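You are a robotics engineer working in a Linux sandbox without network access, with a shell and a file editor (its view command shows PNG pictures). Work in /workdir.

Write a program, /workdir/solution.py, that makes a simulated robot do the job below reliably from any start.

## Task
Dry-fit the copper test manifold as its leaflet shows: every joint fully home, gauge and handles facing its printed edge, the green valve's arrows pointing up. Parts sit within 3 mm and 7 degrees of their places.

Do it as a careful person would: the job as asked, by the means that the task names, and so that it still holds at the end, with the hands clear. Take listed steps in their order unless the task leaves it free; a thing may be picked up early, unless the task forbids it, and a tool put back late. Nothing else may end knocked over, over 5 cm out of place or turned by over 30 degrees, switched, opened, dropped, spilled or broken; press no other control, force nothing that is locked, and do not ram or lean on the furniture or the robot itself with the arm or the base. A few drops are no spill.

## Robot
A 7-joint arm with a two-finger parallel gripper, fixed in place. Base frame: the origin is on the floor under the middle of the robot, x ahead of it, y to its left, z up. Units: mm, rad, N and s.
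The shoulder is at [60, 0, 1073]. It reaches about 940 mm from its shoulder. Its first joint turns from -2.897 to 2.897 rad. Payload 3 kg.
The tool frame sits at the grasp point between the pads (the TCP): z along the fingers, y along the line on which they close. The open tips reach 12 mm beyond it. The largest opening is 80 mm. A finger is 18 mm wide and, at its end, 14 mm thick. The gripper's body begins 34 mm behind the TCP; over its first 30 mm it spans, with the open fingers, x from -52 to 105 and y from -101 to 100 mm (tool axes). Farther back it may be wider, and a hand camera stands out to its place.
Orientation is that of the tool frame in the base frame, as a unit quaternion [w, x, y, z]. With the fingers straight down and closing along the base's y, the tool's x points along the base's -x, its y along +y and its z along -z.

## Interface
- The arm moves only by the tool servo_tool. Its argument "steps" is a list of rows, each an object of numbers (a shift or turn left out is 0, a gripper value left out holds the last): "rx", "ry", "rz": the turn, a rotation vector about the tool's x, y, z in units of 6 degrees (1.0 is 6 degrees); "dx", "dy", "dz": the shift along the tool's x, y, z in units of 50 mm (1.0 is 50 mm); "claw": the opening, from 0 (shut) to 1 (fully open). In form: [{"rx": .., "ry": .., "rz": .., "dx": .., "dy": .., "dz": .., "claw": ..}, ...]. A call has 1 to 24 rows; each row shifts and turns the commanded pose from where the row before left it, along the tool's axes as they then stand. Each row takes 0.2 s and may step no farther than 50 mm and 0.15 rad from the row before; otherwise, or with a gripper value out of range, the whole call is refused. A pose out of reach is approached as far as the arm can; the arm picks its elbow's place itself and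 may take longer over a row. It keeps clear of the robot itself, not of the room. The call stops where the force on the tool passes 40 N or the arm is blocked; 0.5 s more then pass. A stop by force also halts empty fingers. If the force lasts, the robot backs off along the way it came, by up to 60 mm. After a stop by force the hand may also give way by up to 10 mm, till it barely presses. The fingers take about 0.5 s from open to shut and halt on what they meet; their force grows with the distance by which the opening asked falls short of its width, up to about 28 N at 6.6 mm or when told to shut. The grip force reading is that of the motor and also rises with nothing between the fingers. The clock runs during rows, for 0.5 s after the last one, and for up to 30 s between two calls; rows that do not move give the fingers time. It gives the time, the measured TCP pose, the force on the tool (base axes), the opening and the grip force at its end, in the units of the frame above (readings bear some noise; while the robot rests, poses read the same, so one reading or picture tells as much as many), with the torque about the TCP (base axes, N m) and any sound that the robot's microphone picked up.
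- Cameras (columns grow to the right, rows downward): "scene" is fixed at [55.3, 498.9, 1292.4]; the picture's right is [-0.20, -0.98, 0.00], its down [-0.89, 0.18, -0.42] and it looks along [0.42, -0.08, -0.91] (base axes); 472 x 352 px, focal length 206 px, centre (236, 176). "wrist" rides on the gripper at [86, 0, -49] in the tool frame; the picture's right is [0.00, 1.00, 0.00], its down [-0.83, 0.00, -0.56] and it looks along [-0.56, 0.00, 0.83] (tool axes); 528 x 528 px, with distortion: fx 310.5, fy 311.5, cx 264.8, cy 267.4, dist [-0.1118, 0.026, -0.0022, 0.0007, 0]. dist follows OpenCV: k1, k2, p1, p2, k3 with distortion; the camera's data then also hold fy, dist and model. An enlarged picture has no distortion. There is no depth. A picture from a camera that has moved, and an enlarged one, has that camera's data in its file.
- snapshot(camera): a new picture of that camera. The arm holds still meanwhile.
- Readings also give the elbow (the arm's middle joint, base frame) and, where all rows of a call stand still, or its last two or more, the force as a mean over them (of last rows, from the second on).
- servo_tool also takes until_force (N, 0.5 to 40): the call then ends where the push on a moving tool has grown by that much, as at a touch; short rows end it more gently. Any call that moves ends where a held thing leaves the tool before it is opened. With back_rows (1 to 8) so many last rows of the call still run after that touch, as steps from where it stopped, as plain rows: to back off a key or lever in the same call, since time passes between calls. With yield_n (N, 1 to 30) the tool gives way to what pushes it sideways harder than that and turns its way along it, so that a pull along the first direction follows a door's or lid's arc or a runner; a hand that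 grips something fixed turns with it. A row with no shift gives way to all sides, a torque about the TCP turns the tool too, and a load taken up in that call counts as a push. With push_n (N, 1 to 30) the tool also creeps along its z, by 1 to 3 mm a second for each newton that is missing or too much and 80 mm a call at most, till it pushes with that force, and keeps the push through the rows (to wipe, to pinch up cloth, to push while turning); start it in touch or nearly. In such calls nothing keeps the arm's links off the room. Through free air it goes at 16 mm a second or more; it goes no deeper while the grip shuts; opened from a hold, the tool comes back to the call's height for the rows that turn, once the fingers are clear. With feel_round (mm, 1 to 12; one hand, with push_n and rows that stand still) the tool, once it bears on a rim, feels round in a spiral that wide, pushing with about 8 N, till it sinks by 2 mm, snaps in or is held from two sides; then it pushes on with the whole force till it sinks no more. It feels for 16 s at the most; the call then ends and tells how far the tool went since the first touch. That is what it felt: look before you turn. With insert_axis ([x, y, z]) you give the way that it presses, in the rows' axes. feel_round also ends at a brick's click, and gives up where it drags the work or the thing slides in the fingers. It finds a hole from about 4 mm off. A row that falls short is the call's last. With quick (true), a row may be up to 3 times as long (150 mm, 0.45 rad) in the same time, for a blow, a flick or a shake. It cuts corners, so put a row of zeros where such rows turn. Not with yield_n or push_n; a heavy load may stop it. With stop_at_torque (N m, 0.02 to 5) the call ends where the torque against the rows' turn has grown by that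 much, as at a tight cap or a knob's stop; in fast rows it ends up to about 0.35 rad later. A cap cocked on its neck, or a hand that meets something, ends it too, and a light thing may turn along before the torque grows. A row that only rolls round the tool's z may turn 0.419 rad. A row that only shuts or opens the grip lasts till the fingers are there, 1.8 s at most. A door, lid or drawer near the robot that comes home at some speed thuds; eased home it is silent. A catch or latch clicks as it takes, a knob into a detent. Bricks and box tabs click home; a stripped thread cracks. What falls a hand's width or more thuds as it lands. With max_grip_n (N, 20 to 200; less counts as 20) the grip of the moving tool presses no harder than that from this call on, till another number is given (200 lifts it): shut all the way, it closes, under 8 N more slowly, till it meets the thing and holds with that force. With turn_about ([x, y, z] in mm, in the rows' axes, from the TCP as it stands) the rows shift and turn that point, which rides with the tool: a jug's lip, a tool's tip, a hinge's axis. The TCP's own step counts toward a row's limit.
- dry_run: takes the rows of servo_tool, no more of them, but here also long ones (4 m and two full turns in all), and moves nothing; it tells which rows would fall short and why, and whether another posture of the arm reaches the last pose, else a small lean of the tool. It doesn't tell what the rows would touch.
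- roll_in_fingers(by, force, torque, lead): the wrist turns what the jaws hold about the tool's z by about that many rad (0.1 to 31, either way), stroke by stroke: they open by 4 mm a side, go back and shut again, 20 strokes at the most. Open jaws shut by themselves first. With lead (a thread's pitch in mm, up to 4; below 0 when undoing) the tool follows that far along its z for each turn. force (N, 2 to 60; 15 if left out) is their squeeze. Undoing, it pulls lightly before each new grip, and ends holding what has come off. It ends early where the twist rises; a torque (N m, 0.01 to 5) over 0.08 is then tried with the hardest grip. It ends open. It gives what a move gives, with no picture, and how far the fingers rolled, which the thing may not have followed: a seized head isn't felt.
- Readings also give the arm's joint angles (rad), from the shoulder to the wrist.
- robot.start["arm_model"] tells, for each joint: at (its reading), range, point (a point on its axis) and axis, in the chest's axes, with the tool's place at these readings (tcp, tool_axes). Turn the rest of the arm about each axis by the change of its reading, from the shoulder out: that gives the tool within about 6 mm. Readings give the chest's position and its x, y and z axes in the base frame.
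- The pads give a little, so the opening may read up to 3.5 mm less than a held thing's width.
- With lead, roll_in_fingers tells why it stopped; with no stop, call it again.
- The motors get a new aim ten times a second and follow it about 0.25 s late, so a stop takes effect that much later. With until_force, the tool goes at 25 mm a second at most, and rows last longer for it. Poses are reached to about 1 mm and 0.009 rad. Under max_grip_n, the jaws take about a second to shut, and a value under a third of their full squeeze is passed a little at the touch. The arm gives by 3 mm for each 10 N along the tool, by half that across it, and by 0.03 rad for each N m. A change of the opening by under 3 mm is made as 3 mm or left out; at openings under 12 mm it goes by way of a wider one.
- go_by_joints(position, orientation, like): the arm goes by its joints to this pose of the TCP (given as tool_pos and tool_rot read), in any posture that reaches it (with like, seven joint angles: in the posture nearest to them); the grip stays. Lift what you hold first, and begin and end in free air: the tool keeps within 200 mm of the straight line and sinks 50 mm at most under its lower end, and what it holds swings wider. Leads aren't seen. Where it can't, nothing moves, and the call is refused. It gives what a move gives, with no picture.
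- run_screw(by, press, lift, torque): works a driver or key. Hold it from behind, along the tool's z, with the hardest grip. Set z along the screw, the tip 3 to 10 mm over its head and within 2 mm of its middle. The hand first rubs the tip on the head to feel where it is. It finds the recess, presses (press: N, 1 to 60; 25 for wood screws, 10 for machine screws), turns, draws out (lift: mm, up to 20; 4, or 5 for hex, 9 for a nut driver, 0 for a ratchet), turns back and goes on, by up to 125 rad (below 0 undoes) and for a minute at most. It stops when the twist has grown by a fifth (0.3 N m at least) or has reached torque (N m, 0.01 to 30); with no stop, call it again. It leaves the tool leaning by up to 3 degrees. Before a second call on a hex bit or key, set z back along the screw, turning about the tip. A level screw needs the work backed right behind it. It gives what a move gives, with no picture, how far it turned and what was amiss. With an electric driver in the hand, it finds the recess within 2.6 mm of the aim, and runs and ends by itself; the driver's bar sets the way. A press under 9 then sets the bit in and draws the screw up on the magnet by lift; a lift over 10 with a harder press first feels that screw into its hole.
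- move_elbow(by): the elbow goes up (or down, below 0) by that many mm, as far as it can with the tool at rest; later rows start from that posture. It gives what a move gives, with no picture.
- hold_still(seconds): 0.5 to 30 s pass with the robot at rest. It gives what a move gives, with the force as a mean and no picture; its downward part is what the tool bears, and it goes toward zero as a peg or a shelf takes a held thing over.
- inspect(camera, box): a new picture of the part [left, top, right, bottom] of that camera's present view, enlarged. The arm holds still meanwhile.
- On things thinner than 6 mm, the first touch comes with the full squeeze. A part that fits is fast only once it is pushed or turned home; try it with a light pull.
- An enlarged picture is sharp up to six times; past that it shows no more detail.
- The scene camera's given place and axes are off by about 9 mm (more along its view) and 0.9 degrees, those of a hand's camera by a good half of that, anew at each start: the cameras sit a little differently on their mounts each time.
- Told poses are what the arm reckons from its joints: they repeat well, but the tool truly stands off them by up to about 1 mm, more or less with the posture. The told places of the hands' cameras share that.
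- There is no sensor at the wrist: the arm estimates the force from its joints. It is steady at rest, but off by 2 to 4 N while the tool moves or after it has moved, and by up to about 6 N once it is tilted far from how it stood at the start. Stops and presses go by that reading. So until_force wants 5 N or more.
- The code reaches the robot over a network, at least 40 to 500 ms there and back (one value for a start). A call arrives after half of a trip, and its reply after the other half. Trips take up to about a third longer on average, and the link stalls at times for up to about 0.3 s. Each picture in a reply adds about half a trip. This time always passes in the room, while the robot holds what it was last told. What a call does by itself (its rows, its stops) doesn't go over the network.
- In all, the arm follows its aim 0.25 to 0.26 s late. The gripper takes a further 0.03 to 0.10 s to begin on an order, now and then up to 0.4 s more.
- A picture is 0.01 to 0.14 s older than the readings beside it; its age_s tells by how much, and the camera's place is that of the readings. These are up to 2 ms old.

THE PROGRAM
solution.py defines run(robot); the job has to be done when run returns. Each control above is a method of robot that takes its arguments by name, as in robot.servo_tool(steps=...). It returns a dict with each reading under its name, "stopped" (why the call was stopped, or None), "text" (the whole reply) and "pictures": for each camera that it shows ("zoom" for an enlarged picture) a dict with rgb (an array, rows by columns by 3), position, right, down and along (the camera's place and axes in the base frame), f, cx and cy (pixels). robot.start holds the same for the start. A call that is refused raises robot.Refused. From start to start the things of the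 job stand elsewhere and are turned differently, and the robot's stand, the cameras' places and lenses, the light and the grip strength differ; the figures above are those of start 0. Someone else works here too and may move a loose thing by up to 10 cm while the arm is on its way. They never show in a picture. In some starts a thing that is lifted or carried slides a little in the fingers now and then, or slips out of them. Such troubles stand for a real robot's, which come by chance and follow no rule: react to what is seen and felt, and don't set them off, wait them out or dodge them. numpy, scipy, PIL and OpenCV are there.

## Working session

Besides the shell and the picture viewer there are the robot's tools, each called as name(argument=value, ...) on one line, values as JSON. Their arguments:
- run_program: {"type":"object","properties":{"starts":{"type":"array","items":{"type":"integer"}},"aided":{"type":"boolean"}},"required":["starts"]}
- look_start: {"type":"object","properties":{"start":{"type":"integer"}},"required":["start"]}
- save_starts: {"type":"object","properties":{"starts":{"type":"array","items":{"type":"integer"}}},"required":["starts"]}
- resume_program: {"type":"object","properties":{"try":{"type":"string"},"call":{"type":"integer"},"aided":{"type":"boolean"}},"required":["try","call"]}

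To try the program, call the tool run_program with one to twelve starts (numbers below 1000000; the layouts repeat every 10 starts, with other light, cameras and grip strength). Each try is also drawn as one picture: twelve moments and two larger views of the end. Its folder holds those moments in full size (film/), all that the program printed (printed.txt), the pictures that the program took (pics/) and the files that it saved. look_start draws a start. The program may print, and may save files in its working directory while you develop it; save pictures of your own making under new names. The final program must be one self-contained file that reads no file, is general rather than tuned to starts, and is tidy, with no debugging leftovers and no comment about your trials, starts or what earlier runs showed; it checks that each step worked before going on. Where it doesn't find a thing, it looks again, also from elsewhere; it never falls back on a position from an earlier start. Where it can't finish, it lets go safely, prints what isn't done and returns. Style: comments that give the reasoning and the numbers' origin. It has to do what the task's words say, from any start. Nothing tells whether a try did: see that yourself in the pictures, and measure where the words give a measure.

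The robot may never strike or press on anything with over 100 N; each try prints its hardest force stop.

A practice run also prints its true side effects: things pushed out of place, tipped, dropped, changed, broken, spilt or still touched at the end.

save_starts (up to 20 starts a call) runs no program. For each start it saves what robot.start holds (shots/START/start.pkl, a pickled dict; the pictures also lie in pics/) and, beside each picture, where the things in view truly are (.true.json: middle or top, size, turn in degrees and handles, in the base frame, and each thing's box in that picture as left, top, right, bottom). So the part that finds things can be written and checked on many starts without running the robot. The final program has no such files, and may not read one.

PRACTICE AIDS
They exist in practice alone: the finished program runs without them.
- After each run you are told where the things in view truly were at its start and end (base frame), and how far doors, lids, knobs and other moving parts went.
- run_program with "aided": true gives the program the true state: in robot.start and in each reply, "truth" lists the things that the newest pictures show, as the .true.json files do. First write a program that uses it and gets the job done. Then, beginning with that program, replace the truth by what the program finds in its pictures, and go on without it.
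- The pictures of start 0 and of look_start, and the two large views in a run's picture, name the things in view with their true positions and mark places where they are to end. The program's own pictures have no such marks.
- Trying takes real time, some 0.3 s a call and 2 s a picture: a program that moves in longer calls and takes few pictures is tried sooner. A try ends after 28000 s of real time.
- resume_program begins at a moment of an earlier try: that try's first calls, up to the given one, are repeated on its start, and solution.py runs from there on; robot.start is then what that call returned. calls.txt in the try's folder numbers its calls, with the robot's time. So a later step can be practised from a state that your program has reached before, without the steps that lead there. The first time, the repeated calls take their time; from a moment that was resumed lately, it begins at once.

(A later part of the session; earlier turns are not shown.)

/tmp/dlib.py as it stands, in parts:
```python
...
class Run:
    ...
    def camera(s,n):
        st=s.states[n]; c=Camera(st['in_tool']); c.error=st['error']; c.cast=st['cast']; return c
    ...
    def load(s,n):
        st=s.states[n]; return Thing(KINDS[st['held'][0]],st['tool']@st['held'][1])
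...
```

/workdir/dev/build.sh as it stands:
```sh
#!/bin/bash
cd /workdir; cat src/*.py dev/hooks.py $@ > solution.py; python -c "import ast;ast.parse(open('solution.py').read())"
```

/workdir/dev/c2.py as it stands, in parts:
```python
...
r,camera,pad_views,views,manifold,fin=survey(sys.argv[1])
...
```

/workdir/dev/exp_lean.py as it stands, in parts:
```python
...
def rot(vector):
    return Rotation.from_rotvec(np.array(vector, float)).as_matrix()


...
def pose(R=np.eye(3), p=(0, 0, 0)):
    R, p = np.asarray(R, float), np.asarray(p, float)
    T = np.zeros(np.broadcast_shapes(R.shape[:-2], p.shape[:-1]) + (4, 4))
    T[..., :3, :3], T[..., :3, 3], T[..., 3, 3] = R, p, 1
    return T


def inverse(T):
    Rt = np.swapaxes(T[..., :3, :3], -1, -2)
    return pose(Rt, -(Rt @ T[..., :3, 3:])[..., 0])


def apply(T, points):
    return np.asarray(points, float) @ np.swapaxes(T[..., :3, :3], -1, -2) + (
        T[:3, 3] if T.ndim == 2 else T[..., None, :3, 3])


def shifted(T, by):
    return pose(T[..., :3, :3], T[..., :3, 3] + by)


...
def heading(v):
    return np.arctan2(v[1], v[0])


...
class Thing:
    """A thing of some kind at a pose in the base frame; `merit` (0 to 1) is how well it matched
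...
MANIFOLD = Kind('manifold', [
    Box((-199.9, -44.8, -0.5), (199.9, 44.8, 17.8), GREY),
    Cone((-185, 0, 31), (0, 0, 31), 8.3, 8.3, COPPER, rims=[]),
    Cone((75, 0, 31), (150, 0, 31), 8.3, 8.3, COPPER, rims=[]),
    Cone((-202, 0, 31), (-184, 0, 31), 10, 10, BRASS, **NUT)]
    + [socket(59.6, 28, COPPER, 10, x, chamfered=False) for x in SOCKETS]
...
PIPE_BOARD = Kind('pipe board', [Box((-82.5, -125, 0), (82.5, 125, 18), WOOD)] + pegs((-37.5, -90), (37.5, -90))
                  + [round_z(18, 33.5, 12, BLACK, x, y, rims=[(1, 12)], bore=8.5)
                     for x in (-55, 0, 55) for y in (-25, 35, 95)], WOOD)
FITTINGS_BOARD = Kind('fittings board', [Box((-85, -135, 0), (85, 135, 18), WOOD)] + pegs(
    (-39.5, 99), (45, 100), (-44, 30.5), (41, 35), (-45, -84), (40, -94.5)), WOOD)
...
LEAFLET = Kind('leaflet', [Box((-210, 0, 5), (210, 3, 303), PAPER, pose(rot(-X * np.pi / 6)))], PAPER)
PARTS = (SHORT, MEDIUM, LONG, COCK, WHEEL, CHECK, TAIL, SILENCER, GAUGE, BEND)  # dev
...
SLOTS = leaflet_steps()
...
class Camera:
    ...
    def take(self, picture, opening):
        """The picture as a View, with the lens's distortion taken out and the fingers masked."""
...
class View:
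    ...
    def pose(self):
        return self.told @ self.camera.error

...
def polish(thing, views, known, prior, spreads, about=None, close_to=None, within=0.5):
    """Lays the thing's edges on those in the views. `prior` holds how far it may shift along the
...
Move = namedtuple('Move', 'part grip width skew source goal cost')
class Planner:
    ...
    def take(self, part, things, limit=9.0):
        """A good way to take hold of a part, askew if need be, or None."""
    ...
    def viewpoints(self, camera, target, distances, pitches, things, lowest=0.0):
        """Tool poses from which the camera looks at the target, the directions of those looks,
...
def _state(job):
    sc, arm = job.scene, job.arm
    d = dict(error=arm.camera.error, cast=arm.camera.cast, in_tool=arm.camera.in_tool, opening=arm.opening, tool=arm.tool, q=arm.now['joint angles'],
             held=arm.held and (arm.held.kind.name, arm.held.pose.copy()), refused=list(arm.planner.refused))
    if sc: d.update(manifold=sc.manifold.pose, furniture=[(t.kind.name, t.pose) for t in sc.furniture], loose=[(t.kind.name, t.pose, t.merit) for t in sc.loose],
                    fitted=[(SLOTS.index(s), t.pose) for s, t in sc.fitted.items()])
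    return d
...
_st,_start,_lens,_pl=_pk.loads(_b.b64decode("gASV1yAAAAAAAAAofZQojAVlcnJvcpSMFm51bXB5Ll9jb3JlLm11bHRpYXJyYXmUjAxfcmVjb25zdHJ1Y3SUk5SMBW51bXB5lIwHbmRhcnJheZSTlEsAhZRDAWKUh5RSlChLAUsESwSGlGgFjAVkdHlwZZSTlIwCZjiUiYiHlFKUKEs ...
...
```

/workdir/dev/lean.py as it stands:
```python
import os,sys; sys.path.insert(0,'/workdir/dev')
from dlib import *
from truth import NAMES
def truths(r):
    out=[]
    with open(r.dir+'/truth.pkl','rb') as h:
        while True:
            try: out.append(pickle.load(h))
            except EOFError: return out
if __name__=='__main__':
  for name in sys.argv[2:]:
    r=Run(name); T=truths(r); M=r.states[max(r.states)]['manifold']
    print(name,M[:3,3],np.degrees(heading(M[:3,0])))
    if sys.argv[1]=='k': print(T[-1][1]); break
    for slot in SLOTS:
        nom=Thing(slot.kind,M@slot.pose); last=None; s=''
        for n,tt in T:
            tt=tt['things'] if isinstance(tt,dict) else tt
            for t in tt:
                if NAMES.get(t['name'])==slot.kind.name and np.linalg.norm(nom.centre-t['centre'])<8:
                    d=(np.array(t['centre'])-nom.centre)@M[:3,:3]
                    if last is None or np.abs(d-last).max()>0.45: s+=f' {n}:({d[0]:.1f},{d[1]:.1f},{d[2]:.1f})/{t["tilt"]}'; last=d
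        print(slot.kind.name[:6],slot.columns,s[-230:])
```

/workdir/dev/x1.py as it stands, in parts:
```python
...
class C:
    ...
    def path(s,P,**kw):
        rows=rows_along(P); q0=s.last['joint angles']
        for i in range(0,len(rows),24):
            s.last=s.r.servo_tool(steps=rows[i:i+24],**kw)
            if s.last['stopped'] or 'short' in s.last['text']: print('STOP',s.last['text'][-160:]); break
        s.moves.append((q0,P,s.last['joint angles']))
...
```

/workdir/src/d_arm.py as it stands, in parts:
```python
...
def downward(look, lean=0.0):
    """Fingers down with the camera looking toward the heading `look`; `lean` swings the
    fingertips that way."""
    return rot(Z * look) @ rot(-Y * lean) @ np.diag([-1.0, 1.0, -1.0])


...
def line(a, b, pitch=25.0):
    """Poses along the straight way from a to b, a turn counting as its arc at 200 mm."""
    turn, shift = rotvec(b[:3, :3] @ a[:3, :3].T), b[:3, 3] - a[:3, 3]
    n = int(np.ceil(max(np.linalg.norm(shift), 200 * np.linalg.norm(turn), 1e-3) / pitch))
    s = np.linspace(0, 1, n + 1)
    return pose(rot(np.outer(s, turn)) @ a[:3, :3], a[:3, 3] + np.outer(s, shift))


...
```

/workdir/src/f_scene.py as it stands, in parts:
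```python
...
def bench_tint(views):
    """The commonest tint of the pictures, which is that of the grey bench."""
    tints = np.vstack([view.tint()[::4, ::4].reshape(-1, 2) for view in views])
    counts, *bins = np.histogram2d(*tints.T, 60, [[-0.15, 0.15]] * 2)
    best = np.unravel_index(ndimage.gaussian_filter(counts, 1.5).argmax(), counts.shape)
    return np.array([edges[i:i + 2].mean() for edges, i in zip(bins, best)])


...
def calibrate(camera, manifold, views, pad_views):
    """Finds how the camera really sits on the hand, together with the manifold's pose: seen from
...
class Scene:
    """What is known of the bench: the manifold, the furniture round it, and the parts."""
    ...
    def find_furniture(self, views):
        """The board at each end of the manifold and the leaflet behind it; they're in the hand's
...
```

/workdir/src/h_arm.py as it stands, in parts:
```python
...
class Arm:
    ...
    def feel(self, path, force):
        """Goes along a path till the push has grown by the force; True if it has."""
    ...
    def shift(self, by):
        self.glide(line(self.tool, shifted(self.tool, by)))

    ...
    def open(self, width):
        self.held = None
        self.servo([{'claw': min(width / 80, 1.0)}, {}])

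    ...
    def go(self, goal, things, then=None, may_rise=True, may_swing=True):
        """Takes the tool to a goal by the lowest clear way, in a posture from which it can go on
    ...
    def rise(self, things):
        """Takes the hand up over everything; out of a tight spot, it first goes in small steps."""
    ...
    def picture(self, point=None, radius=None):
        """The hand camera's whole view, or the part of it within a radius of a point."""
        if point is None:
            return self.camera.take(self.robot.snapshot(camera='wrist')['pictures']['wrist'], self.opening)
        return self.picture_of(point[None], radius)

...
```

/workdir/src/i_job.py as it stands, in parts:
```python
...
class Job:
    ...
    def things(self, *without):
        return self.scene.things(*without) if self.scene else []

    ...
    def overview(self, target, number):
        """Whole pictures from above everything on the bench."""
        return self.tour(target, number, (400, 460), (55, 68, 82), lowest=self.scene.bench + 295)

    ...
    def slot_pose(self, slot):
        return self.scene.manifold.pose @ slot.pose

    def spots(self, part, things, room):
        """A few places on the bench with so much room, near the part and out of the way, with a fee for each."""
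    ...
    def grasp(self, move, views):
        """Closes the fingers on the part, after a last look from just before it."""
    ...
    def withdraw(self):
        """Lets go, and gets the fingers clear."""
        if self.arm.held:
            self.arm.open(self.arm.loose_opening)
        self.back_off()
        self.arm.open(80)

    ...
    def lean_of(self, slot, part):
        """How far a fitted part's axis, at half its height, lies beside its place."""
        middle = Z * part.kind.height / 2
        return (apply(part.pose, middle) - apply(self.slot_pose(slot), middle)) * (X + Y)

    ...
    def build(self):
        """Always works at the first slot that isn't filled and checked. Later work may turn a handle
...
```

```bash
cd /workdir && sed -n 86,228p src/b_models.py; sed -n 100,220p src/g_plan.py
```

```text
        if np.linalg.norm(np.clip(thing.centre, low, high) - thing.centre) < thing.kind.shape.reach + within:
            into = np.float32(inverse(thing.pose))
            np.minimum(least, thing.kind.shape.gap(into[:3, :3] @ xyz + into[:3, 3:]), out=least)
    return least.reshape(points.shape[:-1])


def end_to_end(length):
    """The last resort for a part that lies tight along something."""
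    return Site((-7, 0, length / 2), (7, 0, length / 2), length, 2.5, across=Z)


def riser(name, length):
    tube = round_z(0, length, 7.95, COPPER, rims=[(0, 7.95), (1, 7.95), (0, 7.0), (1, 7.0)])
    sites = [Site(max(length - 45, length / 2 - 10), length, 16)]
    sites += [Site(length / 2 - 15, length - 30, 16, 0.3)] if length > 100 else []
    sites += [end_to_end(length)] if length < 80 else []
    return Kind(name, [tube], COPPER, sites, spins=True, twin=Y)


def arch(degrees):
    """Points on the middle line of the return bend."""
    turn = np.radians(degrees)
    return np.stack([37.5 * np.cos(turn), 0 * turn, 18.9 + 37.5 * np.sin(turn)], -1)


def handwheel():
    """The middle line of the red wheel's rim, which has six lobes."""
    turn = np.linspace(0, 2 * np.pi, 85)
    radius = 19.2 + 2.0 * np.cos(6 * turn) + 0.8 * np.cos(12 * turn)
    return np.column_stack([radius * np.cos(turn), 0 * turn - 55.5, 28 + radius * np.sin(turn)])


SHORT, MEDIUM, LONG = riser('short riser', 50), riser('medium riser', 75), riser('long riser', 147)
COCK = Kind('ball cock', [
    socket(0, 20, GREY), socket(60, 40, GREY), round_z(19.2, 40.8, 14, GREY),
    round_y(-13, -23, 6, GREY, 30, rims=[]), Box((-6.4, -31.9, 9), (6.4, -22.1, 51), BLUE, r=2.9)], BLUE,
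    [Site(42, 60, 21, 0.2), Site(18, 42, 28), end_to_end(60)]
    # Across body and handle; a cock that lies rests on its handle, 13 degrees off level.
    + [Site((0, -9, 18), (0, -9, 42), 46.5, 0.6 + abs(tilt), across=rot(Z * tilt) @ Y) for tilt in (0, 0.22, -0.22)],
    twin=Y, heft=0.5)
WHEEL = Kind('wheel valve', [
    socket(0, 20, BRASS, 10.2, chamfered=False), socket(56, 36, BRASS, 10.2, chamfered=False),
    round_y(12, 8, 10, BRASS, 28, **NUT), round_y(8, -13, 14, BRASS, 28, rims=[]),
    round_y(-13, -21.4, 14.6, BRASS, 28, rims=[]), round_y(-21, -24.5, 13, BRASS, 28, **NUT),
    round_y(-24, -30, 8.4, BRASS, 28, rims=[]), round_y(-30, -41, 9.7, BRASS, 28, **NUT),
    round_y(-41, -47, 3.5, BRASS, 28, **NUT), round_y(-46.5, -51, 6.6, RED, 28, rims=[(0, 6.6)]),
    round_y(-51.5, -57.5, 18, ANY, 28, **NUT), Tube(handwheel(), 4.4, RED)], RED,
    [Site(44, 56, 21), Site((0, 6, 28), (0, -20, 28), 28.5, 0.2), end_to_end(56)]
    + [Site(*handwheel()[[i - 5, i + 5]], 9, 1.2, across=Y) for i in range(0, 84, 7)], twin=Y, heft=1.0, slouch=0.05)
CHECK = Kind('check valve', [
    socket(0, 20, BRASS), socket(58, 38, BRASS), round_z(18.7, 20, 13, BRASS, **NUT),
    round_z(20, 38, 13.25, GREEN), round_z(38, 39.3, 13, BRASS, **NUT)], GREEN,
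    [Site(40, 58, 21, 0.2), Site(0, 18, 21, 0.2), Site(18, 40, 26), end_to_end(58)], spins=True, heft=0.4)
TAIL = Kind('hose tail', [
    round_z(0, 21, 7.9, BRASS, rims=[(0, 7.9)]), round_z(21, 31, 10.8, BRASS, **NUT),
    round_z(31, 50, 5.4, BRASS, rims=[(1, 4.7), (1, 3.0)])], BRASS,
    [Site(21, 31, 22), Site(31, 50, 11, 0.5), Site(0, 21, 16, 0.8), end_to_end(50)], spins=True)
SILENCER = Kind('silencer', [
    socket(0, 18, BRASS), round_z(18, 25, 11.8, BRASS, **NUT),
    round_z(25, 50.5, 11, TAN, r1=7, rims=[(1, 6.7)])], BRASS,
    [Site(18, 25, 24), Site(0, 18, 21, 0.8), end_to_end(51)], spins=True)
GAUGE = Kind('gauge', [
    socket(0, 18, BRASS), round_z(18, 25, 11.8, BRASS, **NUT), round_z(25, 31, 7, BRASS, **NUT),
    round_y(-10, 10.2, 24.9, BLACK, 54.8), round_y(10, 10.3, 24.5, DARK, 54.8, **NUT),
    round_y(-11.5, -10, 24.5, LIGHT, 54.8, rims=[(0, 23.4)], sides=False)], BLACK,
    [Site(48, 72, 22, across=Y), Site((0, -10, 55), (0, 10, 55), 50, 0.4), Site(0, 18, 21, 1.0)], heft=0.5, back=Y)
BEND = Kind('return bend', [
    Tube(arch(np.linspace(0, 180, 48)), 8.25, COPPER),
    *(round_z(0, 17.3, 10.1, COPPER, x, rims=[(0.02, 10.1), (1, 10.1), (0, 8.1)], bore=8.1)
      for x in (-37.5, 37.5))], COPPER,
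    [Site(arch(t - 12), arch(t + 12), 16.5, cost) for t, cost in ((90, 0), (50, 0.8), (15, 1.0))]
    + [Site((37.5, 0, 0), (37.5, 0, 19), 20, 1.0)], twin=Z, droop=0.05)

# The manifold's frame lies on the bench under the middle socket: x runs from the capped end,
# and the printed edge is at -y.
SOCKETS = (-150.0, -75.0, 0.0, 75.0, 150.0)
MANIFOLD = Kind('manifold', [
    Box((-199.9, -44.8, -0.5), (199.9, 44.8, 17.8), GREY),
    Cone((-185, 0, 31), (0, 0, 31), 8.3, 8.3, COPPER, rims=[]),
    Cone((75, 0, 31), (150, 0, 31), 8.3, 8.3, COPPER, rims=[]),
    Cone((-202, 0, 31), (-184, 0, 31), 10, 10, BRASS, **NUT)]
    + [socket(59.6, 28, COPPER, 10, x, chamfered=False) for x in SOCKETS]
    + [Cone((x - 18.5, 0, 31), (x + 18.5, 0, 31), 9.8, 9.8, COPPER, rims=[]) for x in SOCKETS[:2]]
    + [Box((x - 7, -y, 18), (x + 7, y, z), ANY, sides=False)
       for x in (-112.5, -37.5, 112.5) for y, z in ((10, 42), (27, 24))]
    + [round_z(18, 21.5, 4.3, ANY, x, y, rims=[(0.3, 4.3)], sides=False)
       for x in (-188, 188) for y in (-33, 33)], COPPER)


def pegs(*places):
    return [round_z(18, 34, 7, TAN, x, y, rims=[(1, 7)]) for x, y in places]


PIPE_BOARD = Kind('pipe board', [Box((-82.5, -125, 0), (82.5, 125, 18), WOOD)] + pegs((-37.5, -90), (37.5, -90))
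                  + [round_z(18, 33.5, 12, BLACK, x, y, rims=[(1, 12)], bore=8.5)
                     for x in (-55, 0, 55) for y in (-25, 35, 95)], WOOD)
FITTINGS_BOARD = Kind('fittings board', [Box((-85, -135, 0), (85, 135, 18), WOOD)] + pegs(
    (-39.5, 99), (45, 100), (-44, 30.5), (41, 35), (-45, -84), (40, -94.5)), WOOD)
# An A3 sheet that leans back by 30 degrees.
LEAFLET = Kind('leaflet', [Box((-210, 0, 5), (210, 3, 303), PAPER, pose(rot(-X * np.pi / 6)))], PAPER)
PARTS = (SHORT, MEDIUM, LONG, COCK, WHEEL, CHECK, TAIL, SILENCER, GAUGE, BEND)  # dev


class Slot:
    """A place in the assembly. It stands on other slots, or on a socket given by its number."""

    def __init__(self, kind, *on):
        self.kind, self.below = kind, [slot for slot in on if isinstance(slot, Slot)]
        self.columns = [slot.columns[0] for slot in self.below] or list(on)
        # The sockets' mouths are 60 mm above the bench.
        self.foot = max([slot.foot + slot.kind.height for slot in self.below], default=60) - JOINT
        along = np.array([SOCKETS[column - 1] for column in self.columns])
        self.pose, self.joints = pose(p=(along.mean(), 0, self.foot)), along - along.mean()
        self.name = f"the {kind.name} over socket {' and '.join(map(str, self.columns))}"


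def leaflet_steps():
    """The slots in the leaflet's order. Within a step the low parts come first, so that the hand
    doesn't have to work beside a tall one."""
    r1, r5, r2, r3, r4 = Slot(SHORT, 1), Slot(SHORT, 5), Slot(MEDIUM, 2), Slot(MEDIUM, 3), Slot(LONG, 4)
    v1, v5, v2, v3 = Slot(COCK, r1), Slot(COCK, r5), Slot(WHEEL, r2), Slot(CHECK, r3)
    s1, s5, tail, s3 = Slot(SHORT, v1), Slot(SHORT, v5), Slot(TAIL, v2), Slot(SHORT, v3)
    return [r1, r5, r2, r3, r4, v1, v5, v2, v3, s1, s5, tail, s3,
            Slot(SILENCER, s5), Slot(GAUGE, s1), Slot(BEND, s3, r4)]


SLOTS = leaflet_steps()


def fingers(opening, pad=0.0):
    """The two fingers in the tool's frame, in slices, since they spread toward the palm."""
    half = opening / 2
    return [Box((-x - pad, side * (half - pad), z0 - pad), (x + pad, side * (half + y + pad), z1 + pad), ANY)
            for side in (1, -1)
            for x, y, z0, z1 in ((9, 14.5, -10, 12), (10.5, 20, -20, -10), (10.5, 26.5, -36, -20))]


# The rest of the hand in the tool's frame: palm, motor box, camera, its bracket, wrist flange.
PALM = [Box((-22, -103, -55), (22, 110, -34), ANY), Box((-32, -103, -105), (32, 110, -55), ANY),
        Box((-52, -26, -100), (-30, 26, -42), ANY), Box((68, -19, -76), (106, 19, -34), ANY),
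        Box((20, -9, -105), (80, 9, -55), ANY), round_z(-210, -105, 46, ANY),
        Box((-30, -90, -170), (30, 0, -105), ANY)]
PALM_FACE = Box((-22, -100, -45), (21, 100, -34), ANY)      # what the hand camera may show of it
class Planner:
    """Chooses grips, viewpoints and ways that keep the arm clear of what the scene holds."""

    def __init__(self, chain):
        self.chain, self.bench = chain, -np.inf
        self.refused = []       # tool poses that the arm turned out not to reach
        self.pushes_made = 0

    def slack(self, poses, points, things):
        """The room (mm) to spare at each tool pose, for the palm and for these points on the
        fingers and their load. The palm's points are coarser and it swings more, so it needs more."""
        tips, palm = apply(poses, points), apply(poses, PALM_POINTS)
        return np.min([np.minimum(gap(tips, things) - 1, tips[..., 2] - self.bench).min(1),
                       0.7 * (np.minimum(gap(palm, things, 30) - 3, palm[..., 2] - self.bench).min(1) - 4)], 0)

    def link_slack(self, postures, things):
        """The room to spare between the wrist and forearm, taken as balls of 62 mm, and the things
        or the robot's own column."""
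        _, points, axes = self.chain.forward(postures)
        wrist, fore = points[:, 5], unit(points[:, 3] - points[:, 5])
        balls = np.stack([wrist, wrist + 65 * axes[:, 5], wrist - 65 * axes[:, 5], points[:, 6] - 120 * axes[:, 6]]
                         + [wrist + along * fore for along in (80, 160, 240)], 1)
        room = np.minimum(gap(balls, things, 80), balls[..., 2] - self.bench)
        column = np.clip(balls, self.chain.shoulder - 1e3 * Z, self.chain.shoulder + 80 * Z)
        return np.minimum(room.min(1) - 62, np.linalg.norm(balls - column, axis=2)[:, :4].min(1) - 215)

    def reach_costs(self, poses, things):
        """Little where the arm reaches a pose at ease, infinite where it can't."""
        postures, ease = (values[:, 0] for values in self.chain.postures(poses))
        fine = (ease > -0.25) & (self.link_slack(postures, things) > 6)
        for T in self.refused:
            fine &= np.abs(poses - T)[:, :3].dot([150, 150, 150, 1]).max(1) > 50
        return np.where(fine, 6 * (0.5 - ease) ** 2, np.inf)

    def visit_costs(self, poses, openings, things, leaving=False):
        """The cost of bringing the open hand to each pose along its fingers, if it can also rise
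        from there with a load and back out. For leaving a part, half the way out does at a pinch."""
        costs = np.zeros(len(poses))
        stations = (0, 0, 1.5), (1, 0, 0.5), (0, 1, 0), (1 / 3, 0, 0), (2 / 3, 0, 0), (0, 0.5, 0), (1, 1, 0)
        for back, up, weight in stations:
            live = np.flatnonzero(np.isfinite(costs))
            if len(live):
                moved = shifted(poses[live] @ pose(p=-back * STAND_OFF * Z), up * LIFT * Z)
                slack = self.slack(moved, hand_points(openings[live]), things)
                costs[live] += np.where(slack > 4.5 * back + up, weight * np.exp(-np.abs(slack) / 3.5), np.inf)
        live = np.flatnonzero(np.isfinite(costs))
        if len(live):
            stops = np.concatenate([poses[live] @ pose(p=-back * STAND_OFF * Z) for back in (0, 0.5, 1)])
            there, halfway, out = self.reach_costs(stops, things).reshape(3, -1)
            costs[live] += np.maximum(there, np.minimum(out, halfway + 2) if leaving else out)
        return costs

    def lean_costs(self, grips, places, weight):
        """For each grip and place of the part, a cost for the hand's lean, and for the lever by
        which the part's weight swivels it between the pads (the wheel valve creeps at 15 mm), and
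        for a camera right over it, which sees neither its tilt nor the joint below. It's infinite
        if the hand would lie flat, reach into the bench or be too far out."""
        up = np.einsum('pj,gjk->gpk', places[:, 2], grips.poses)
        room = self.chain.most_room(*(np.einsum('pij,gj->gpi', places[:, :3], grips.poses[..., k]) for k in (3, 2)))
        corners = np.vstack([box.corners for box in PALM[:4]])
        lowest = np.min([up[..., :3] @ corner for corner in corners], 0) - 4
        lowest = np.minimum(lowest, 12 * up[..., 2] - 9 * np.abs(up[..., 0])) + up[..., 3]
        lean = np.arccos(np.clip(-up[..., 2], -1, 1))
        moment = np.einsum('gpk,gk->gp', up[..., :3], grips.levers)
        blind = ramp(up[..., :3] @ TO_CAMERA, 0.9, 0.99)
        costs = weight * ((lean / 0.8) ** 2 + (moment / 14) ** 2 + 3 * weight * blind) + ramp(room, 0.5, 0) ** 2
        return np.where((lean < 1.65) & (lowest > self.bench) & (room > 0.08), costs, np.inf)

    def plan(self, part, things, goal=None, source=None, limit=9.0):
        """The cheapest Move that takes the part from where it is (or from another End) to the goal,
        or None; without a goal, the cheapest way to take hold of it. Each grip's costs at both
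        ends begin as lower bounds. The most promising are worked out in full, till a finished
        grip is near enough to the best bound; the longer that takes, the less it asks."""
        grips = grips_of(part.kind)
        ends = [source or End(alike(part), 0.0, 0.5)] + ([goal] if goal else [])
        costs = [self.lean_costs(grips, end.poses, end.weight) + end.fees for end in ends]
        if ends[0].skew:
            costs[0][grips.widths >= 50] = np.inf       # taken by its ends, it would jam instead
        known = [np.isinf(cost) for cost in costs]

        def totals(costs):
            return grips.costs + sum(cost.min(1) for cost in costs)

        for enough in np.arange(0.2, 6, 0.1):
            sure = [np.where(done, cost, np.inf) for cost, done in zip(costs, known)]
            best, least = totals(sure).argmin(), totals(sure).min()
            if least < min(totals(costs).min() + enough, limit):
                places = [end.poses[cost[best].argmin()] for end, cost in zip(ends, sure)]
                return Move(part, grips.poses[best], grips.widths[best], ends[0].skew, places[0], places[-1], least)
            if totals(costs).min() >= limit:
                return None
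            for end, cost, done in zip(ends, costs, known):
                # What each grip would cost with each place, if its other end is at its best. A
                # little chance spreads the work over different grips.
                hope = np.where(done, np.inf, cost + (totals(costs) - np.minimum(cost.min(1), 1e3))[:, None]).ravel()
                order = np.flatnonzero(hope < min(least, limit))
                order = order[np.argsort(hope[order] + enough * RANDOM.random(len(order)))[:120]]
                g, p = np.unravel_index(order, cost.shape)
                tools = skewed(end.poses[p] @ grips.poses[g], end.skew)
                openings = opening_for(grips.widths[g], end.skew)
                cost[g, p] += self.visit_costs(tools, openings, things + [part] if end.skew else things, end is goal)
                done[g, p] = True
        return None

    def take(self, part, things, limit=9.0):
        """A good way to take hold of a part, askew if need be, or None."""
        best = None
        for skew in (0, 0.35, -0.35, 0.7, -0.7):
            source = End(alike(part), 3 * abs(skew), 0.5, skew)
            best = self.plan(part, things, source=source, limit=best.cost if best else limit) or best
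            if best and best.cost < 4:
                break
        return best

    def place(self, held, opening, things, goals, fees):
        """The goal that is cheapest for a part already in the hand, or None."""
        tools = goals @ inverse(held.pose)
        costs = fees + angle_between(tools[:, :3, 2], -Z) ** 2
        costs += self.visit_costs(tools, np.full(len(tools), opening), things)
        return goals[costs.argmin()] if np.isfinite(costs.min()) else None
```

```bash
cd /workdir && awk 'length<200' dev/exp_lean.py | tail -75; cat dev/lean4.py | cut -c1-160 | head -40; sed -n 1,60p dev/hooks.py | cut -c1-160
```

```text
            if _JOB:
                with open('states.pkl', 'ab') as h: _pk.dump((_N[0], name, k if name != 'servo_tool' else {a: b for a, b in k.items() if a != 'steps'}, _state(_JOB[0])), h)
            r = f(**k)
            if 'truth' in r and name in ('inspect', 'snapshot'):
                _TR[0] = r['truth']
                with open('truth.pkl', 'ab') as h: _pk.dump((_N[0], r['truth']), h)
            return r
        return g
_init = Job.__init__
def _new(self, robot): _init(self, _Spy(robot)); _JOB.append(self); _pk.dump({k: v for k, v in robot.start.items() if k != 'pictures'}, open('start.pkl', 'wb'))
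Job.__init__ = _new
def report(job):
    sc = job.scene; np.save('places.npy', sc.places)
    log('furniture', [(t.kind.name, sc.local(t.pose[:3, 3])[:2].round(), round(t.merit, 2)) for t in sc.furniture], len(sc.places))
    for t in sc.loose: log('  ', t.kind.name, sc.local(t.centre).round(), round(np.degrees(angle_between(t.pose[:3, 2], Z))), t.merit)
def finish(job):
    print('fitted', len(job.scene.fitted) if job.scene else None, 'calls', _N[0], 'real', round(_tm.time() - _T0), 'cpu', round(_tm.process_time()))

import base64 as _b
_K={k.name:k for k in PARTS+(MANIFOLD,PIPE_BOARD,FITTINGS_BOARD,LEAFLET)}
_run=run
class _R:
    def __init__(s,robot): s._r=robot; s.Refused=robot.Refused; _lens['rgb']=np.zeros((528,528,3),np.uint8); s.start=dict(_start,pictures=dict(wrist=_lens)); s.now=robot.start
    def __getattr__(s,n): return getattr(s._r,n)
def _bearings(job):
    arm=job.arm; arm.now=arm.robot._r.now; arm.camera.error=_st['error']; arm.camera.cast=_st['cast']; arm.camera.in_tool=_st['in_tool']
    sc=job.scene=Scene(Thing(MANIFOLD,_st['manifold'])); sc.places=_pl.astype(float); np.save('places.npy',sc.places)
    sc.furniture=[Thing(_K[k],T) for k,T in _st['furniture']]; sc.loose=[Thing(_K[k],T,m) for k,T,m in _st['loose']]
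    sc.fitted={SLOTS[i]:Thing(SLOTS[i].kind,T) for i,T in _st['fitted']}; sc.sound=set(sc.fitted) if True else {s for s in sc.fitted if s.kind is not COCK}
    if _st['held']: arm.held=Thing(_K[_st['held'][0]],_st['held'][1])
    job.planner.bench, arm.ceiling = sc.bench, sc.bench + 340
Job.get_bearings=_bearings
def run(robot): _run(_R(robot))

def _exp(job):
    job.get_bearings(); arm, sc = job.arm, job.scene; ey = sc.manifold.pose[:3, 1]; R = sc.manifold.pose[:3, :3]
    spots = {}
    def look(slot):
        part = sc.fitted[slot]
        if slot not in spots:
            poses, looks, costs = job.planner.viewpoints(arm.camera, part.centre, (230, 320), (25, 40), job.things())
            side = np.abs(looks @ ey)
            order = np.argsort(costs + 4 * side); spots[slot] = [poses[order[0]]]
            far = angle_between(looks, looks[order[0]])
            spots[slot].append(poses[np.argmin(costs + 3 * np.abs(far - 1.1))])
        views = []
        for T in spots[slot]:
            arm.go(T, job.things()); views.append(arm.picture(job.slot_pose(slot)[:3, 3] + 25 * Z, 60))
        seen = polish(Thing(part.kind, part.pose), views, job.things(part), SEATED, (2, 1.2, 0.6)); sc.fitted[slot] = seen
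        return views, job.lean_of(slot, seen) @ R, tr(Thing(seen.kind, job.slot_pose(slot)))
    def trial(slot, views, aim, mode):
        part = sc.fitted[slot]; move = job.planner.plan(part, job.things(part))
        if move is None: print('no grip', slot.name); return None
        job.grasp(move, views)
        def press(f): arm.feel(line(arm.tool, shifted(arm.tool, -Z * 7), 1), f)
        def aside(a): arm.shift(np.clip(a * ey - job.lean_of(slot, arm.load), -7, 7))
        if mode == 'ps': press(7); aside(aim)
        if mode == 's': aside(aim)
        if mode == 'sp': aside(aim); press(15)
        if mode == 'ls': arm.shift(2 * Z); aside(aim); press(7)
        f = np.array(arm.now['force']) @ R; at = job.lean_of(slot, arm.load) @ R
        sc.fitted[slot] = Thing(part.kind, part.pose); job.withdraw()
        views, lean, t = look(slot)
        print(slot.name[4:12], mode, aim, 'w', move.width, 'held at', at[:2].round(1), 'f', f.round(0), '->', lean[:2].round(2), t[:18], flush=True)
        return views
    for kind in (GAUGE, SILENCER, TAIL):
        slot = [s for s in SLOTS if s.kind is kind][0]
        views, lean, t = look(slot); print(slot.name, lean[:2].round(2), t[:18])
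        plan = [(-4, 'ps'), (0.7, 'ps'), (0.7, 'ps'), (-4, 'ps'), (3, 'ps'), (-4, 'ps'), (0.7, 'sp'), (-4, 'ps'), (3, 'sp'), (-4, 'ps'), (3, 's'), (5, 's'), (1, 'ls')]
        for aim, mode in plan if kind is GAUGE else [(-4, 'ps'), (0.7, 'ps'), (3, 'ps'), (3, 'sp'), (3, 's'), (1, 'ls')]:
            try: views = trial(slot, views, aim, mode)
            except Mishap as e: print(e); return
            if views is None: break
        arm.robot.hold_still(seconds=30); arm.robot.hold_still(seconds=30); print('later', look(slot)[1][:2].round(2))
def run(robot): _exp(Job(_R(robot)))
from lean import *
slot=[s for s in SLOTS if s.kind is TAIL][0]
rows=[]
for d in sorted(glob.glob('/workdir/runs/*')):
    name=d.split('/')[-1]
    if name[:3] in('022','023') or not os.path.exists(d+'/truth.pkl') or not os.path.exists(d+'/printed.txt') or 'fitted 16' not in open(d+'/printed.txt').read(
    try: r=Run(name); T=truths(r); M=r.states[max(r.states)]['manifold']
    except Exception: continue
    yaw=np.round(np.degrees(heading(M[:3,0]))/45)*45; R=rot(Z*np.radians(yaw)); loc=M[:3,3]@R
    loc2=np.array([np.round(loc[0]/10)*10,np.round(loc[1]/10)*10,730]); Mt=pose(R,R@loc2)
    nom=Thing(slot.kind,Mt@slot.pose); seq=[]
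    for n,tt in T:
        for t in (tt['things'] if isinstance(tt,dict) else tt):
            if t['name']=='hose tail' and np.linalg.norm(nom.centre-t['centre'])<6: seq.append(t)
    if yaw==-45:
        u=[]; [u.append(tuple(t['centre'][:2])) for t in seq if not u or u[-1]!=tuple(t['centre'][:2])]
        print(name,nom.centre[:2],[(np.array(c)-nom.centre[:2]).round(2).tolist() for c in u],seq[-1]['size'],seq[-1]['yaw'],seq[-1]['foot_top_z'])


# ---- development hooks
import pickle as _pk, time as _tm, sys as _sy
cv2.setNumThreads(1)
np.set_printoptions(suppress=True, precision=2, linewidth=200)
_LOG = open('log.txt', 'w'); _T0 = _tm.time(); _EV = []; _JOB = []; _TR = [None]; _N = [0]
def _f(x):
    if isinstance(x, (float, np.floating)): return f'{x:.2f}'
    if isinstance(x, (list, tuple)): return '(' + ' '.join(_f(y) for y in x) + ')'
    return str(x)
def log(*a):
    s = ' '.join(_f(x) for x in a); _LOG.write(f'[{_N[0]} {_tm.time()-_T0:.0f}s] ' + s + '\n'); _LOG.flush()
_NAMES = {'short copper riser':'short riser','medium copper riser':'medium riser','long copper riser':'long riser','blue ball cock':'ball cock','air silencer':'
def tr(thing):
    T = _TR[0]
    if not T: return ''
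    T = T['things'] if isinstance(T, dict) else T
    c = [t for t in T if _NAMES.get(t['name'], t['name']) == thing.kind.name]
    if not c: return 'T:none'
    t = min(c, key=lambda t: np.linalg.norm(thing.centre - t['centre']))
    d = np.array(t['centre']) - thing.centre
    return 'T:%s yaw %s tilt %d/%d' % (d.round(1), '-' if thing.kind.spins else round(float(np.degrees(wrap(np.radians(t['yaw']) - heading(thing.pose[:3, 0]))))
def trace(arm, args):
    r = arm.now
    if r['stopped'] and 'until_force' not in args and 'push_n' not in args or 'heard' in r['text'] or 'short' in r['text']:
        log('  reply', r['stopped'], r['text'].split(']]')[-1][-200:].strip())
def _state(job):
    sc, arm = job.scene, job.arm
    d = dict(error=arm.camera.error, cast=arm.camera.cast, in_tool=arm.camera.in_tool, opening=arm.opening, tool=arm.tool, q=arm.now['joint angles'],
             held=arm.held and (arm.held.kind.name, arm.held.pose.copy()), refused=list(arm.planner.refused))
    if sc: d.update(manifold=sc.manifold.pose, furniture=[(t.kind.name, t.pose) for t in sc.furniture], loose=[(t.kind.name, t.pose, t.merit) for t in sc.loose]
                    fitted=[(SLOTS.index(s), t.pose) for s, t in sc.fitted.items()])
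    return d
class _Spy:
    def __init__(s, robot): s._r = robot; s.start = robot.start; s.Refused = robot.Refused
    def __getattr__(s, name):
        f = getattr(s._r, name)
        def g(**k):
            _N[0] += 1
            if _JOB:
                with open('states.pkl', 'ab') as h: _pk.dump((_N[0], name, k if name != 'servo_tool' else {a: b for a, b in k.items() if a != 'steps'}, _state(_
            r = f(**k)
            if 'truth' in r and name in ('inspect', 'snapshot'):
                _TR[0] = r['truth']
                with open('truth.pkl', 'ab') as h: _pk.dump((_N[0], r['truth']), h)
            return r
        return g
_init = Job.__init__
def _new(self, robot): _init(self, _Spy(robot)); _JOB.append(self); _pk.dump({k: v for k, v in robot.start.items() if k != 'pictures'}, open('start.pkl', 'wb'))
Job.__init__ = _new
def report(job):
    sc = job.scene; np.save('places.npy', sc.places)
    log('furniture', [(t.kind.name, sc.local(t.pose[:3, 3])[:2].round(), round(t.merit, 2)) for t in sc.furniture], len(sc.places))
    for t in sc.loose: log('  ', t.kind.name, sc.local(t.centre).round(), round(np.degrees(angle_between(t.pose[:3, 2], Z))), t.merit)
def finish(job):
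    print('fitted', len(job.scene.fitted) if job.scene else None, 'calls', _N[0], 'real', round(_tm.time() - _T0), 'cpu', round(_tm.process_time()))
```

```bash
cd /workdir && python - <<'E'
import json,glob,os
fs=sorted(glob.glob('runs/057_start7343/pics/*.json'),key=lambda s:int(os.path.basename(s).split('_')[0]))
calls=[l.split() for l in open('runs/057_start7343/calls.txt') if l[0].isdigit()]
pc=[c for c in calls if c[3] in('inspect','snapshot')]
fs=[f for f in fs if not os.path.basename(f).startswith('000')]
print(len(fs),len(pc))
for f,c in list(zip(fs,pc))[-62:]:
    d=json.load(open(f))
    print(c[0],c[1],os.path.basename(f)[:-5], [round(x) for x in d['position']], [round(x,2) for x in d['along']])
E
grep -n "^Move\|^End" src/*.py; sed -n 1,10p src/d_arm.py; sed -n 155,182p src/f_scene.py
```

```text
194 194
534 1151.9 584_zoom [591, 98, 1022] [0.11, 0.38, -0.92]
536 1153.8 586_zoom [590, 96, 1008] [0.1, 0.37, -0.92]
545 1168.9 595_zoom [407, 214, 989] [0.89, -0.2, -0.42]
547 1173.1 597_zoom [571, -1, 1043] [0.17, 0.74, -0.65]
549 1176.8 599_zoom [748, 4, 961] [-0.4, 0.46, -0.79]
552 1183.5 602_zoom [466, 180, 1026] [0.58, -0.2, -0.79]
556 1194.5 606_zoom [784, 151, 827] [-0.89, -0.24, -0.38]
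566 1211.8 616_zoom [525, -29, 945] [0.81, 0.46, -0.37]
568 1213.6 619_zoom [522, -29, 931] [0.8, 0.47, -0.37]
577 1228.4 628_zoom [614, -157, 1051] [-0.03, 0.76, -0.65]
579 1231.9 630_zoom [784, 26, 1049] [-0.77, -0.02, -0.64]
581 1235.7 632_zoom [629, -60, 1021] [-0.14, 0.53, -0.84]
593 1252.5 644_zoom [706, -128, 1052] [-0.41, 0.64, -0.65]
595 1257.3 646_zoom [437, 14, 1051] [0.76, 0.03, -0.65]
597 1260.3 648_zoom [540, -36, 1018] [0.45, 0.37, -0.81]
609 1278.3 661_zoom [436, 13, 1050] [0.77, 0.03, -0.64]
611 1283.7 663_zoom [767, -63, 1050] [-0.67, 0.36, -0.65]
613 1287.8 665_zoom [575, -190, 917] [0.43, 0.66, -0.62]
615 1291.4 667_zoom [801, -111, 958] [-0.51, 0.33, -0.79]
620 1304.0 672_zoom [655, 52, 913] [0.14, -0.55, -0.82]
630 1323.8 682_zoom [612, 234, 1038] [0.0, 0.56, -0.83]
632 1325.5 684_zoom [608, 233, 1022] [0.0, 0.57, -0.82]
642 1343.5 694_zoom [458, 231, 1065] [0.66, 0.39, -0.64]
644 1347.4 697_zoom [699, 168, 1065] [-0.39, 0.66, -0.64]
646 1350.9 699_zoom [544, 211, 989] [-0.29, 0.16, -0.94]
648 1356.3 701_zoom [325, 246, 950] [0.62, 0.01, -0.78]
650 1360.1 703_zoom [370, 294, 884] [0.66, -0.28, -0.7]
659 1375.5 712_zoom [610, 36, 1033] [0.0, 0.71, -0.7]
661 1377.4 714_zoom [608, 34, 1016] [0.01, 0.71, -0.7]
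671 1394.7 724_zoom [731, 5, 1080] [-0.53, 0.55, -0.65]
673 1398.5 726_zoom [482, 11, 1080] [0.56, 0.53, -0.64]
675 1402.9 728_zoom [445, 405, 980] [0.67, -0.37, -0.64]
677 1407.1 730_zoom [481, 107, 1038] [0.38, 0.67, -0.64]
679 1411.1 732_zoom [608, -157, 981] [-0.03, 0.77, -0.64]
681 1416.1 734_zoom [417, 117, 930] [0.8, -0.43, -0.42]
683 1419.2 737_zoom [409, 260, 1003] [0.76, -0.07, -0.65]
685 1423.3 739_zoom [564, -1, 1061] [0.07, 0.76, -0.64]
687 1425.9 741_zoom [680, 82, 1038] [-0.31, 0.69, -0.65]
689 1429.3 743_zoom [769, 316, 1041] [-0.7, -0.31, -0.65]
691 1433.0 745_zoom [783, 26, 1051] [-0.76, -0.03, -0.65]
693 1436.3 747_zoom [616, -189, 1001] [-0.03, 0.9, -0.43]
695 1442.4 749_zoom [550, 88, 1016] [0.38, -0.45, -0.81]
707 1459.7 761_zoom [458, 102, 1050] [0.68, -0.36, -0.64]
709 1465.5 763_zoom [723, -157, 998] [-0.48, 0.77, -0.42]
711 1470.1 765_zoom [765, 233, 1063] [-0.67, 0.38, -0.64]
713 1473.9 767_zoom [506, 140, 1013] [0.45, 0.79, -0.42]
715 1477.8 769_zoom [652, -38, 1081] [-0.18, 0.74, -0.64]
717 1481.4 771_zoom [782, 173, 1080] [-0.74, -0.18, -0.64]
719 1484.9 773_zoom [755, 408, 982] [-0.66, -0.39, -0.65]
724 1495.2 779_zoom [393, 317, 930] [0.91, 0.01, -0.42]
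728 1505.0 783_zoom [609, -189, 931] [-0.03, 0.9, -0.43]
732 1512.0 787_zoom [415, 117, 930] [0.8, -0.42, -0.43]
734 1515.1 789_zoom [378, 262, 953] [0.9, -0.08, -0.43]
736 1518.2 791_zoom [484, 100, 1004] [0.44, 0.63, -0.64]
738 1522.0 793_zoom [431, 262, 1039] [0.76, -0.08, -0.64]
740 1526.8 795_zoom [680, 85, 1039] [-0.31, 0.7, -0.64]
742 1530.4 797_zoom [458, -74, 1051] [0.65, 0.4, -0.64]
744 1535.0 799_zoom [792, -76, 998] [-0.8, 0.42, -0.42]
746 1539.1 801_zoom [764, 233, 1064] [-0.66, 0.39, -0.64]
748 1543.1 803_zoom [522, 167, 1066] [0.38, 0.66, -0.65]
750 1546.7 805_zoom [653, -38, 1081] [-0.18, 0.74, -0.64]
752 1551.5 807_zoom [442, 183, 1080] [0.74, -0.22, -0.64]
src/g_plan.py:93:End = namedtuple('End', 'poses fees weight skew', defaults=[0.0])
src/g_plan.py:97:Move = namedtuple('Move', 'part grip width skew source goal cost')


# ----------------------------------------------------------------------------- arm

def downward(look, lean=0.0):
    """Fingers down with the camera looking toward the heading `look`; `lean` swings the
    fingertips that way."""
    return rot(Z * look) @ rot(-Y * lean) @ np.diag([-1.0, 1.0, -1.0])




def on_joint(part, views, known):
    """How a fitted part really sits: it may stand high in its joint, or be turned any way."""
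    kind = part.kind
    sheets = [Evidence(view.around(part.centre, kind.shape.reach * 1.6 + 10, 1.2), known) for view in views]
    turns = np.eye(3) if kind is BEND else any_heading(500)
    guesses = pose(turns @ part.pose[:3, :3], part.pose[:3, 3] + np.outer(RANDOM.uniform(-8, JOINT, 500), Z))
    found, _ = search(kind, sheets, guesses, free=[0.5, 0.5, 1, 0.2, 0.2, 1])
    options = [polish(Thing(kind, T), views, known, SEATED, (2, 1.2, 0.6)) for T in (part.pose, found)]
    scores = [support(option, sheets) * option.merit for option in options]
    log('   options', scores, [o.merit for o in options])  # dev
    seen = options[int(scores[1] > 1.05 * scores[0])]
    if kind is GAUGE and dial_vote(seen, views, known) < 0:
        return polish(Thing(kind, seen.pose @ kind.flip(Z)), views, known, SEATED, (2, 1.2, 0.6))
    return seen


class Scene:
    """What is known of the bench: the manifold, the furniture round it, and the parts."""

    def __init__(self, manifold):
        self.manifold, self.furniture, self.loose, self.fitted = manifold, [], [], {}
        self.sound = set()                  # the slots whose parts were right when last looked at
        self.places = np.zeros((0, 3))      # points of the bench top, well inside its edges

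    @property
    def bench(self):
```

save_starts(starts=[7343])

```text
shots/7343: start.pkl, pics/000_scene.true.json, pics/000_wrist.true.json
```

```bash
cd /workdir && cat > dev/mkexp5.py <<'E'
import pickle,base64,subprocess,sys
s=pickle.load(open('/workdir/shots/7343/start.pkl','rb'))
lens={k:v for k,v in s['pictures']['wrist'].items() if k!='rgb'}
st={k:v for k,v in s.items() if k not in('pictures','truth')}
import os
extra=None
if os.path.exists('/workdir/dev/exp5_state.pkl'): extra=pickle.load(open('/workdir/dev/exp5_state.pkl','rb'))
blob=base64.b64encode(pickle.dumps((st,lens,extra))).decode()
head=f"import base64 as _b\n_start,_lens,_extra=_pk.loads(_b.b64decode('{blob}'))\n"
open('/tmp/exp5_head.py','w').write(head)
subprocess.run(['bash','/workdir/dev/build.sh','/tmp/exp5_head.py','/workdir/dev/exp5.py'])
E
cat > dev/exp5.py <<'E'
_K={k.name:k for k in PARTS+(MANIFOLD,PIPE_BOARD,FITTINGS_BOARD,LEAFLET)}
class _R:
    def __init__(s,robot): s._r=robot; s.Refused=robot.Refused; _lens['rgb']=np.zeros((528,528,3),np.uint8); s.start=dict(_start,pictures=dict(wrist=_lens)); s.now=robot.start
    def __getattr__(s,n): return getattr(s._r,n)
def _setup(job):
    arm=job.arm; arm.now=arm.robot._r.now
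    M=Thing(MANIFOLD,pose(rot(-Z*np.pi/2),(610,170,730)))
    sc=job.scene=Scene(M); sc.fitted={s:Thing(s.kind,M.pose@s.pose) for s in SLOTS[:14]}
    job.planner.bench, arm.ceiling = 730, 1070
    if _extra:
        arm.camera.error, arm.camera.cast = _extra['error'], _extra['cast']; sc.manifold=Thing(MANIFOLD,_extra['manifold'])
        sc.furniture=[Thing(_K[k],T) for k,T in _extra['furniture']]
    else:
        arm.rise(job.things()); pads=[]
        for opening, box in ((24, [165, 320, 365, 520]), (80, [90, 178, 440, 528])):
            arm.open(opening); pads.append(arm.camera.take(arm.robot.inspect(camera='wrist', box=box)['pictures']['zoom'], arm.opening))
        views=[]
        for x in (300, 100, -100, -300): views += job.overview(apply(M.pose, (x, -30, 30)), 3)
        arm.camera.cast = arm.camera.cast + bench_tint(views)
        sc.manifold=calibrate(arm.camera, M, views, pads); print('manifold', sc.manifold.pose[:3,3], sc.manifold.merit)
        sc.find_furniture(views)
        _pk.dump(_state(job), open('exp5_state.pkl','wb'))
    sc.fitted={s:Thing(s.kind,sc.manifold.pose@s.pose) for s in SLOTS[:14]}
    job.planner.bench, arm.ceiling = sc.bench, sc.bench+340
def _exp(job):
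    _setup(job); arm, sc = job.arm, job.scene; ey = sc.manifold.pose[:3, 1]; R = sc.manifold.pose[:3, :3]
    slot = SLOTS[13]; spots = []
    def truths():
        T = _TR[0]; T = T['things'] if isinstance(T, dict) else T
        return [(t['name'][:5], t['centre'][0]-610, t['centre'][1]-20, t.get('tilt')) for t in sorted(T, key=lambda t: t['centre'][2]) if np.hypot(t['centre'][0]-610, t['centre'][1]-20) < 16]
    def look():
        part = sc.fitted[slot]
        if not spots:
            poses, looks, costs = job.planner.viewpoints(arm.camera, part.centre - 40 * Z, (230, 320), (25, 40), job.things())
            spots.append(poses[np.argmin(costs + 4 * np.abs(looks @ ey))])
        arm.go(spots[0], job.things()); views = [arm.picture(job.slot_pose(slot)[:3, 3] - 20 * Z, 85)]
        seen = polish(Thing(part.kind, part.pose), views, job.things(part), [0.3, 2, 0.3, 0.03, 0.003, 0.01], (2, 1.2, 0.6)); sc.fitted[slot] = seen
        return views, job.lean_of(slot, seen) @ R, seen
    def trial(views, turn, aim, mode):
        part = sc.fitted[slot]
        tool = pose(downward(heading(ey) + np.radians(turn)), apply(part.pose, 21.5 * Z))
        job.grasp(Move(part, inverse(part.pose) @ tool, 24, 0.0, part.pose, part.pose, 0), views)
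        def press(f): arm.feel(line(arm.tool, shifted(arm.tool, -Z * 7), 1), f)
        def aside(a): arm.shift(np.clip(a * ey - job.lean_of(slot, arm.load), -7, 7))
        if mode == 'ps': press(7); aside(aim)
        if mode == 's': aside(aim)
        if mode == 'ls': arm.shift(2 * Z); aside(aim); press(7)
        if mode == 'lsn': arm.shift(2 * Z); aside(aim); arm.shift(-2 * Z)
        f = np.array(arm.now['force']) @ R; at = job.lean_of(slot, arm.load) @ R
        sc.fitted[slot] = Thing(part.kind, part.pose); job.withdraw()
        views, lean, seen = look()
        print(turn, mode, aim, 'at', at[:2].round(1), 'f', f.round(0), '->', lean[:2].round(1), truths(), flush=True)
        return views
    views, lean, seen = look(); print(lean[:2].round(2), truths())
    for turn, aim, mode in PLAN:
        try: views = trial(views, turn, aim, mode)
        except Mishap as e: print(turn, e); arm.open(80)
PLAN = [(0, 3, 'ps'), (0, -4, 's'), (90, 3, 'ps'), (90, -4, 's'), (90, 1, 'ls'), (90, -4, 's'), (0, 1, 'ls'), (0, -4, 's'), (0, 3, 's'), (0, -4, 's'), (90, 3, 's'), (90, -4, 's'), (90, 1, 's')]
def run(robot): _exp(Job(_R(robot)))
E
grep -n "^SEATED\|^FREE\|^SWAYING\|^RESTING" src/*.py; python dev/mkexp5.py
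```

```text
src/f_scene.py:6:FREE = np.array([3, 3, 3, 0.1, 0.1, 0.1])                   # a loose part
src/f_scene.py:7:RESTING = np.array([2, 2, 0.1, 0.02, 0.02, 0.05])           # one whose height is known
src/f_scene.py:8:SEATED = np.array([2, 2, 3, 0.03, 0.03, 0.1])               # one in its joint
src/f_scene.py:9:SWAYING = np.array([1.5, 1.5, 1e-3, 0.005, 0.005, 0.02])    # one that has been checked there
```

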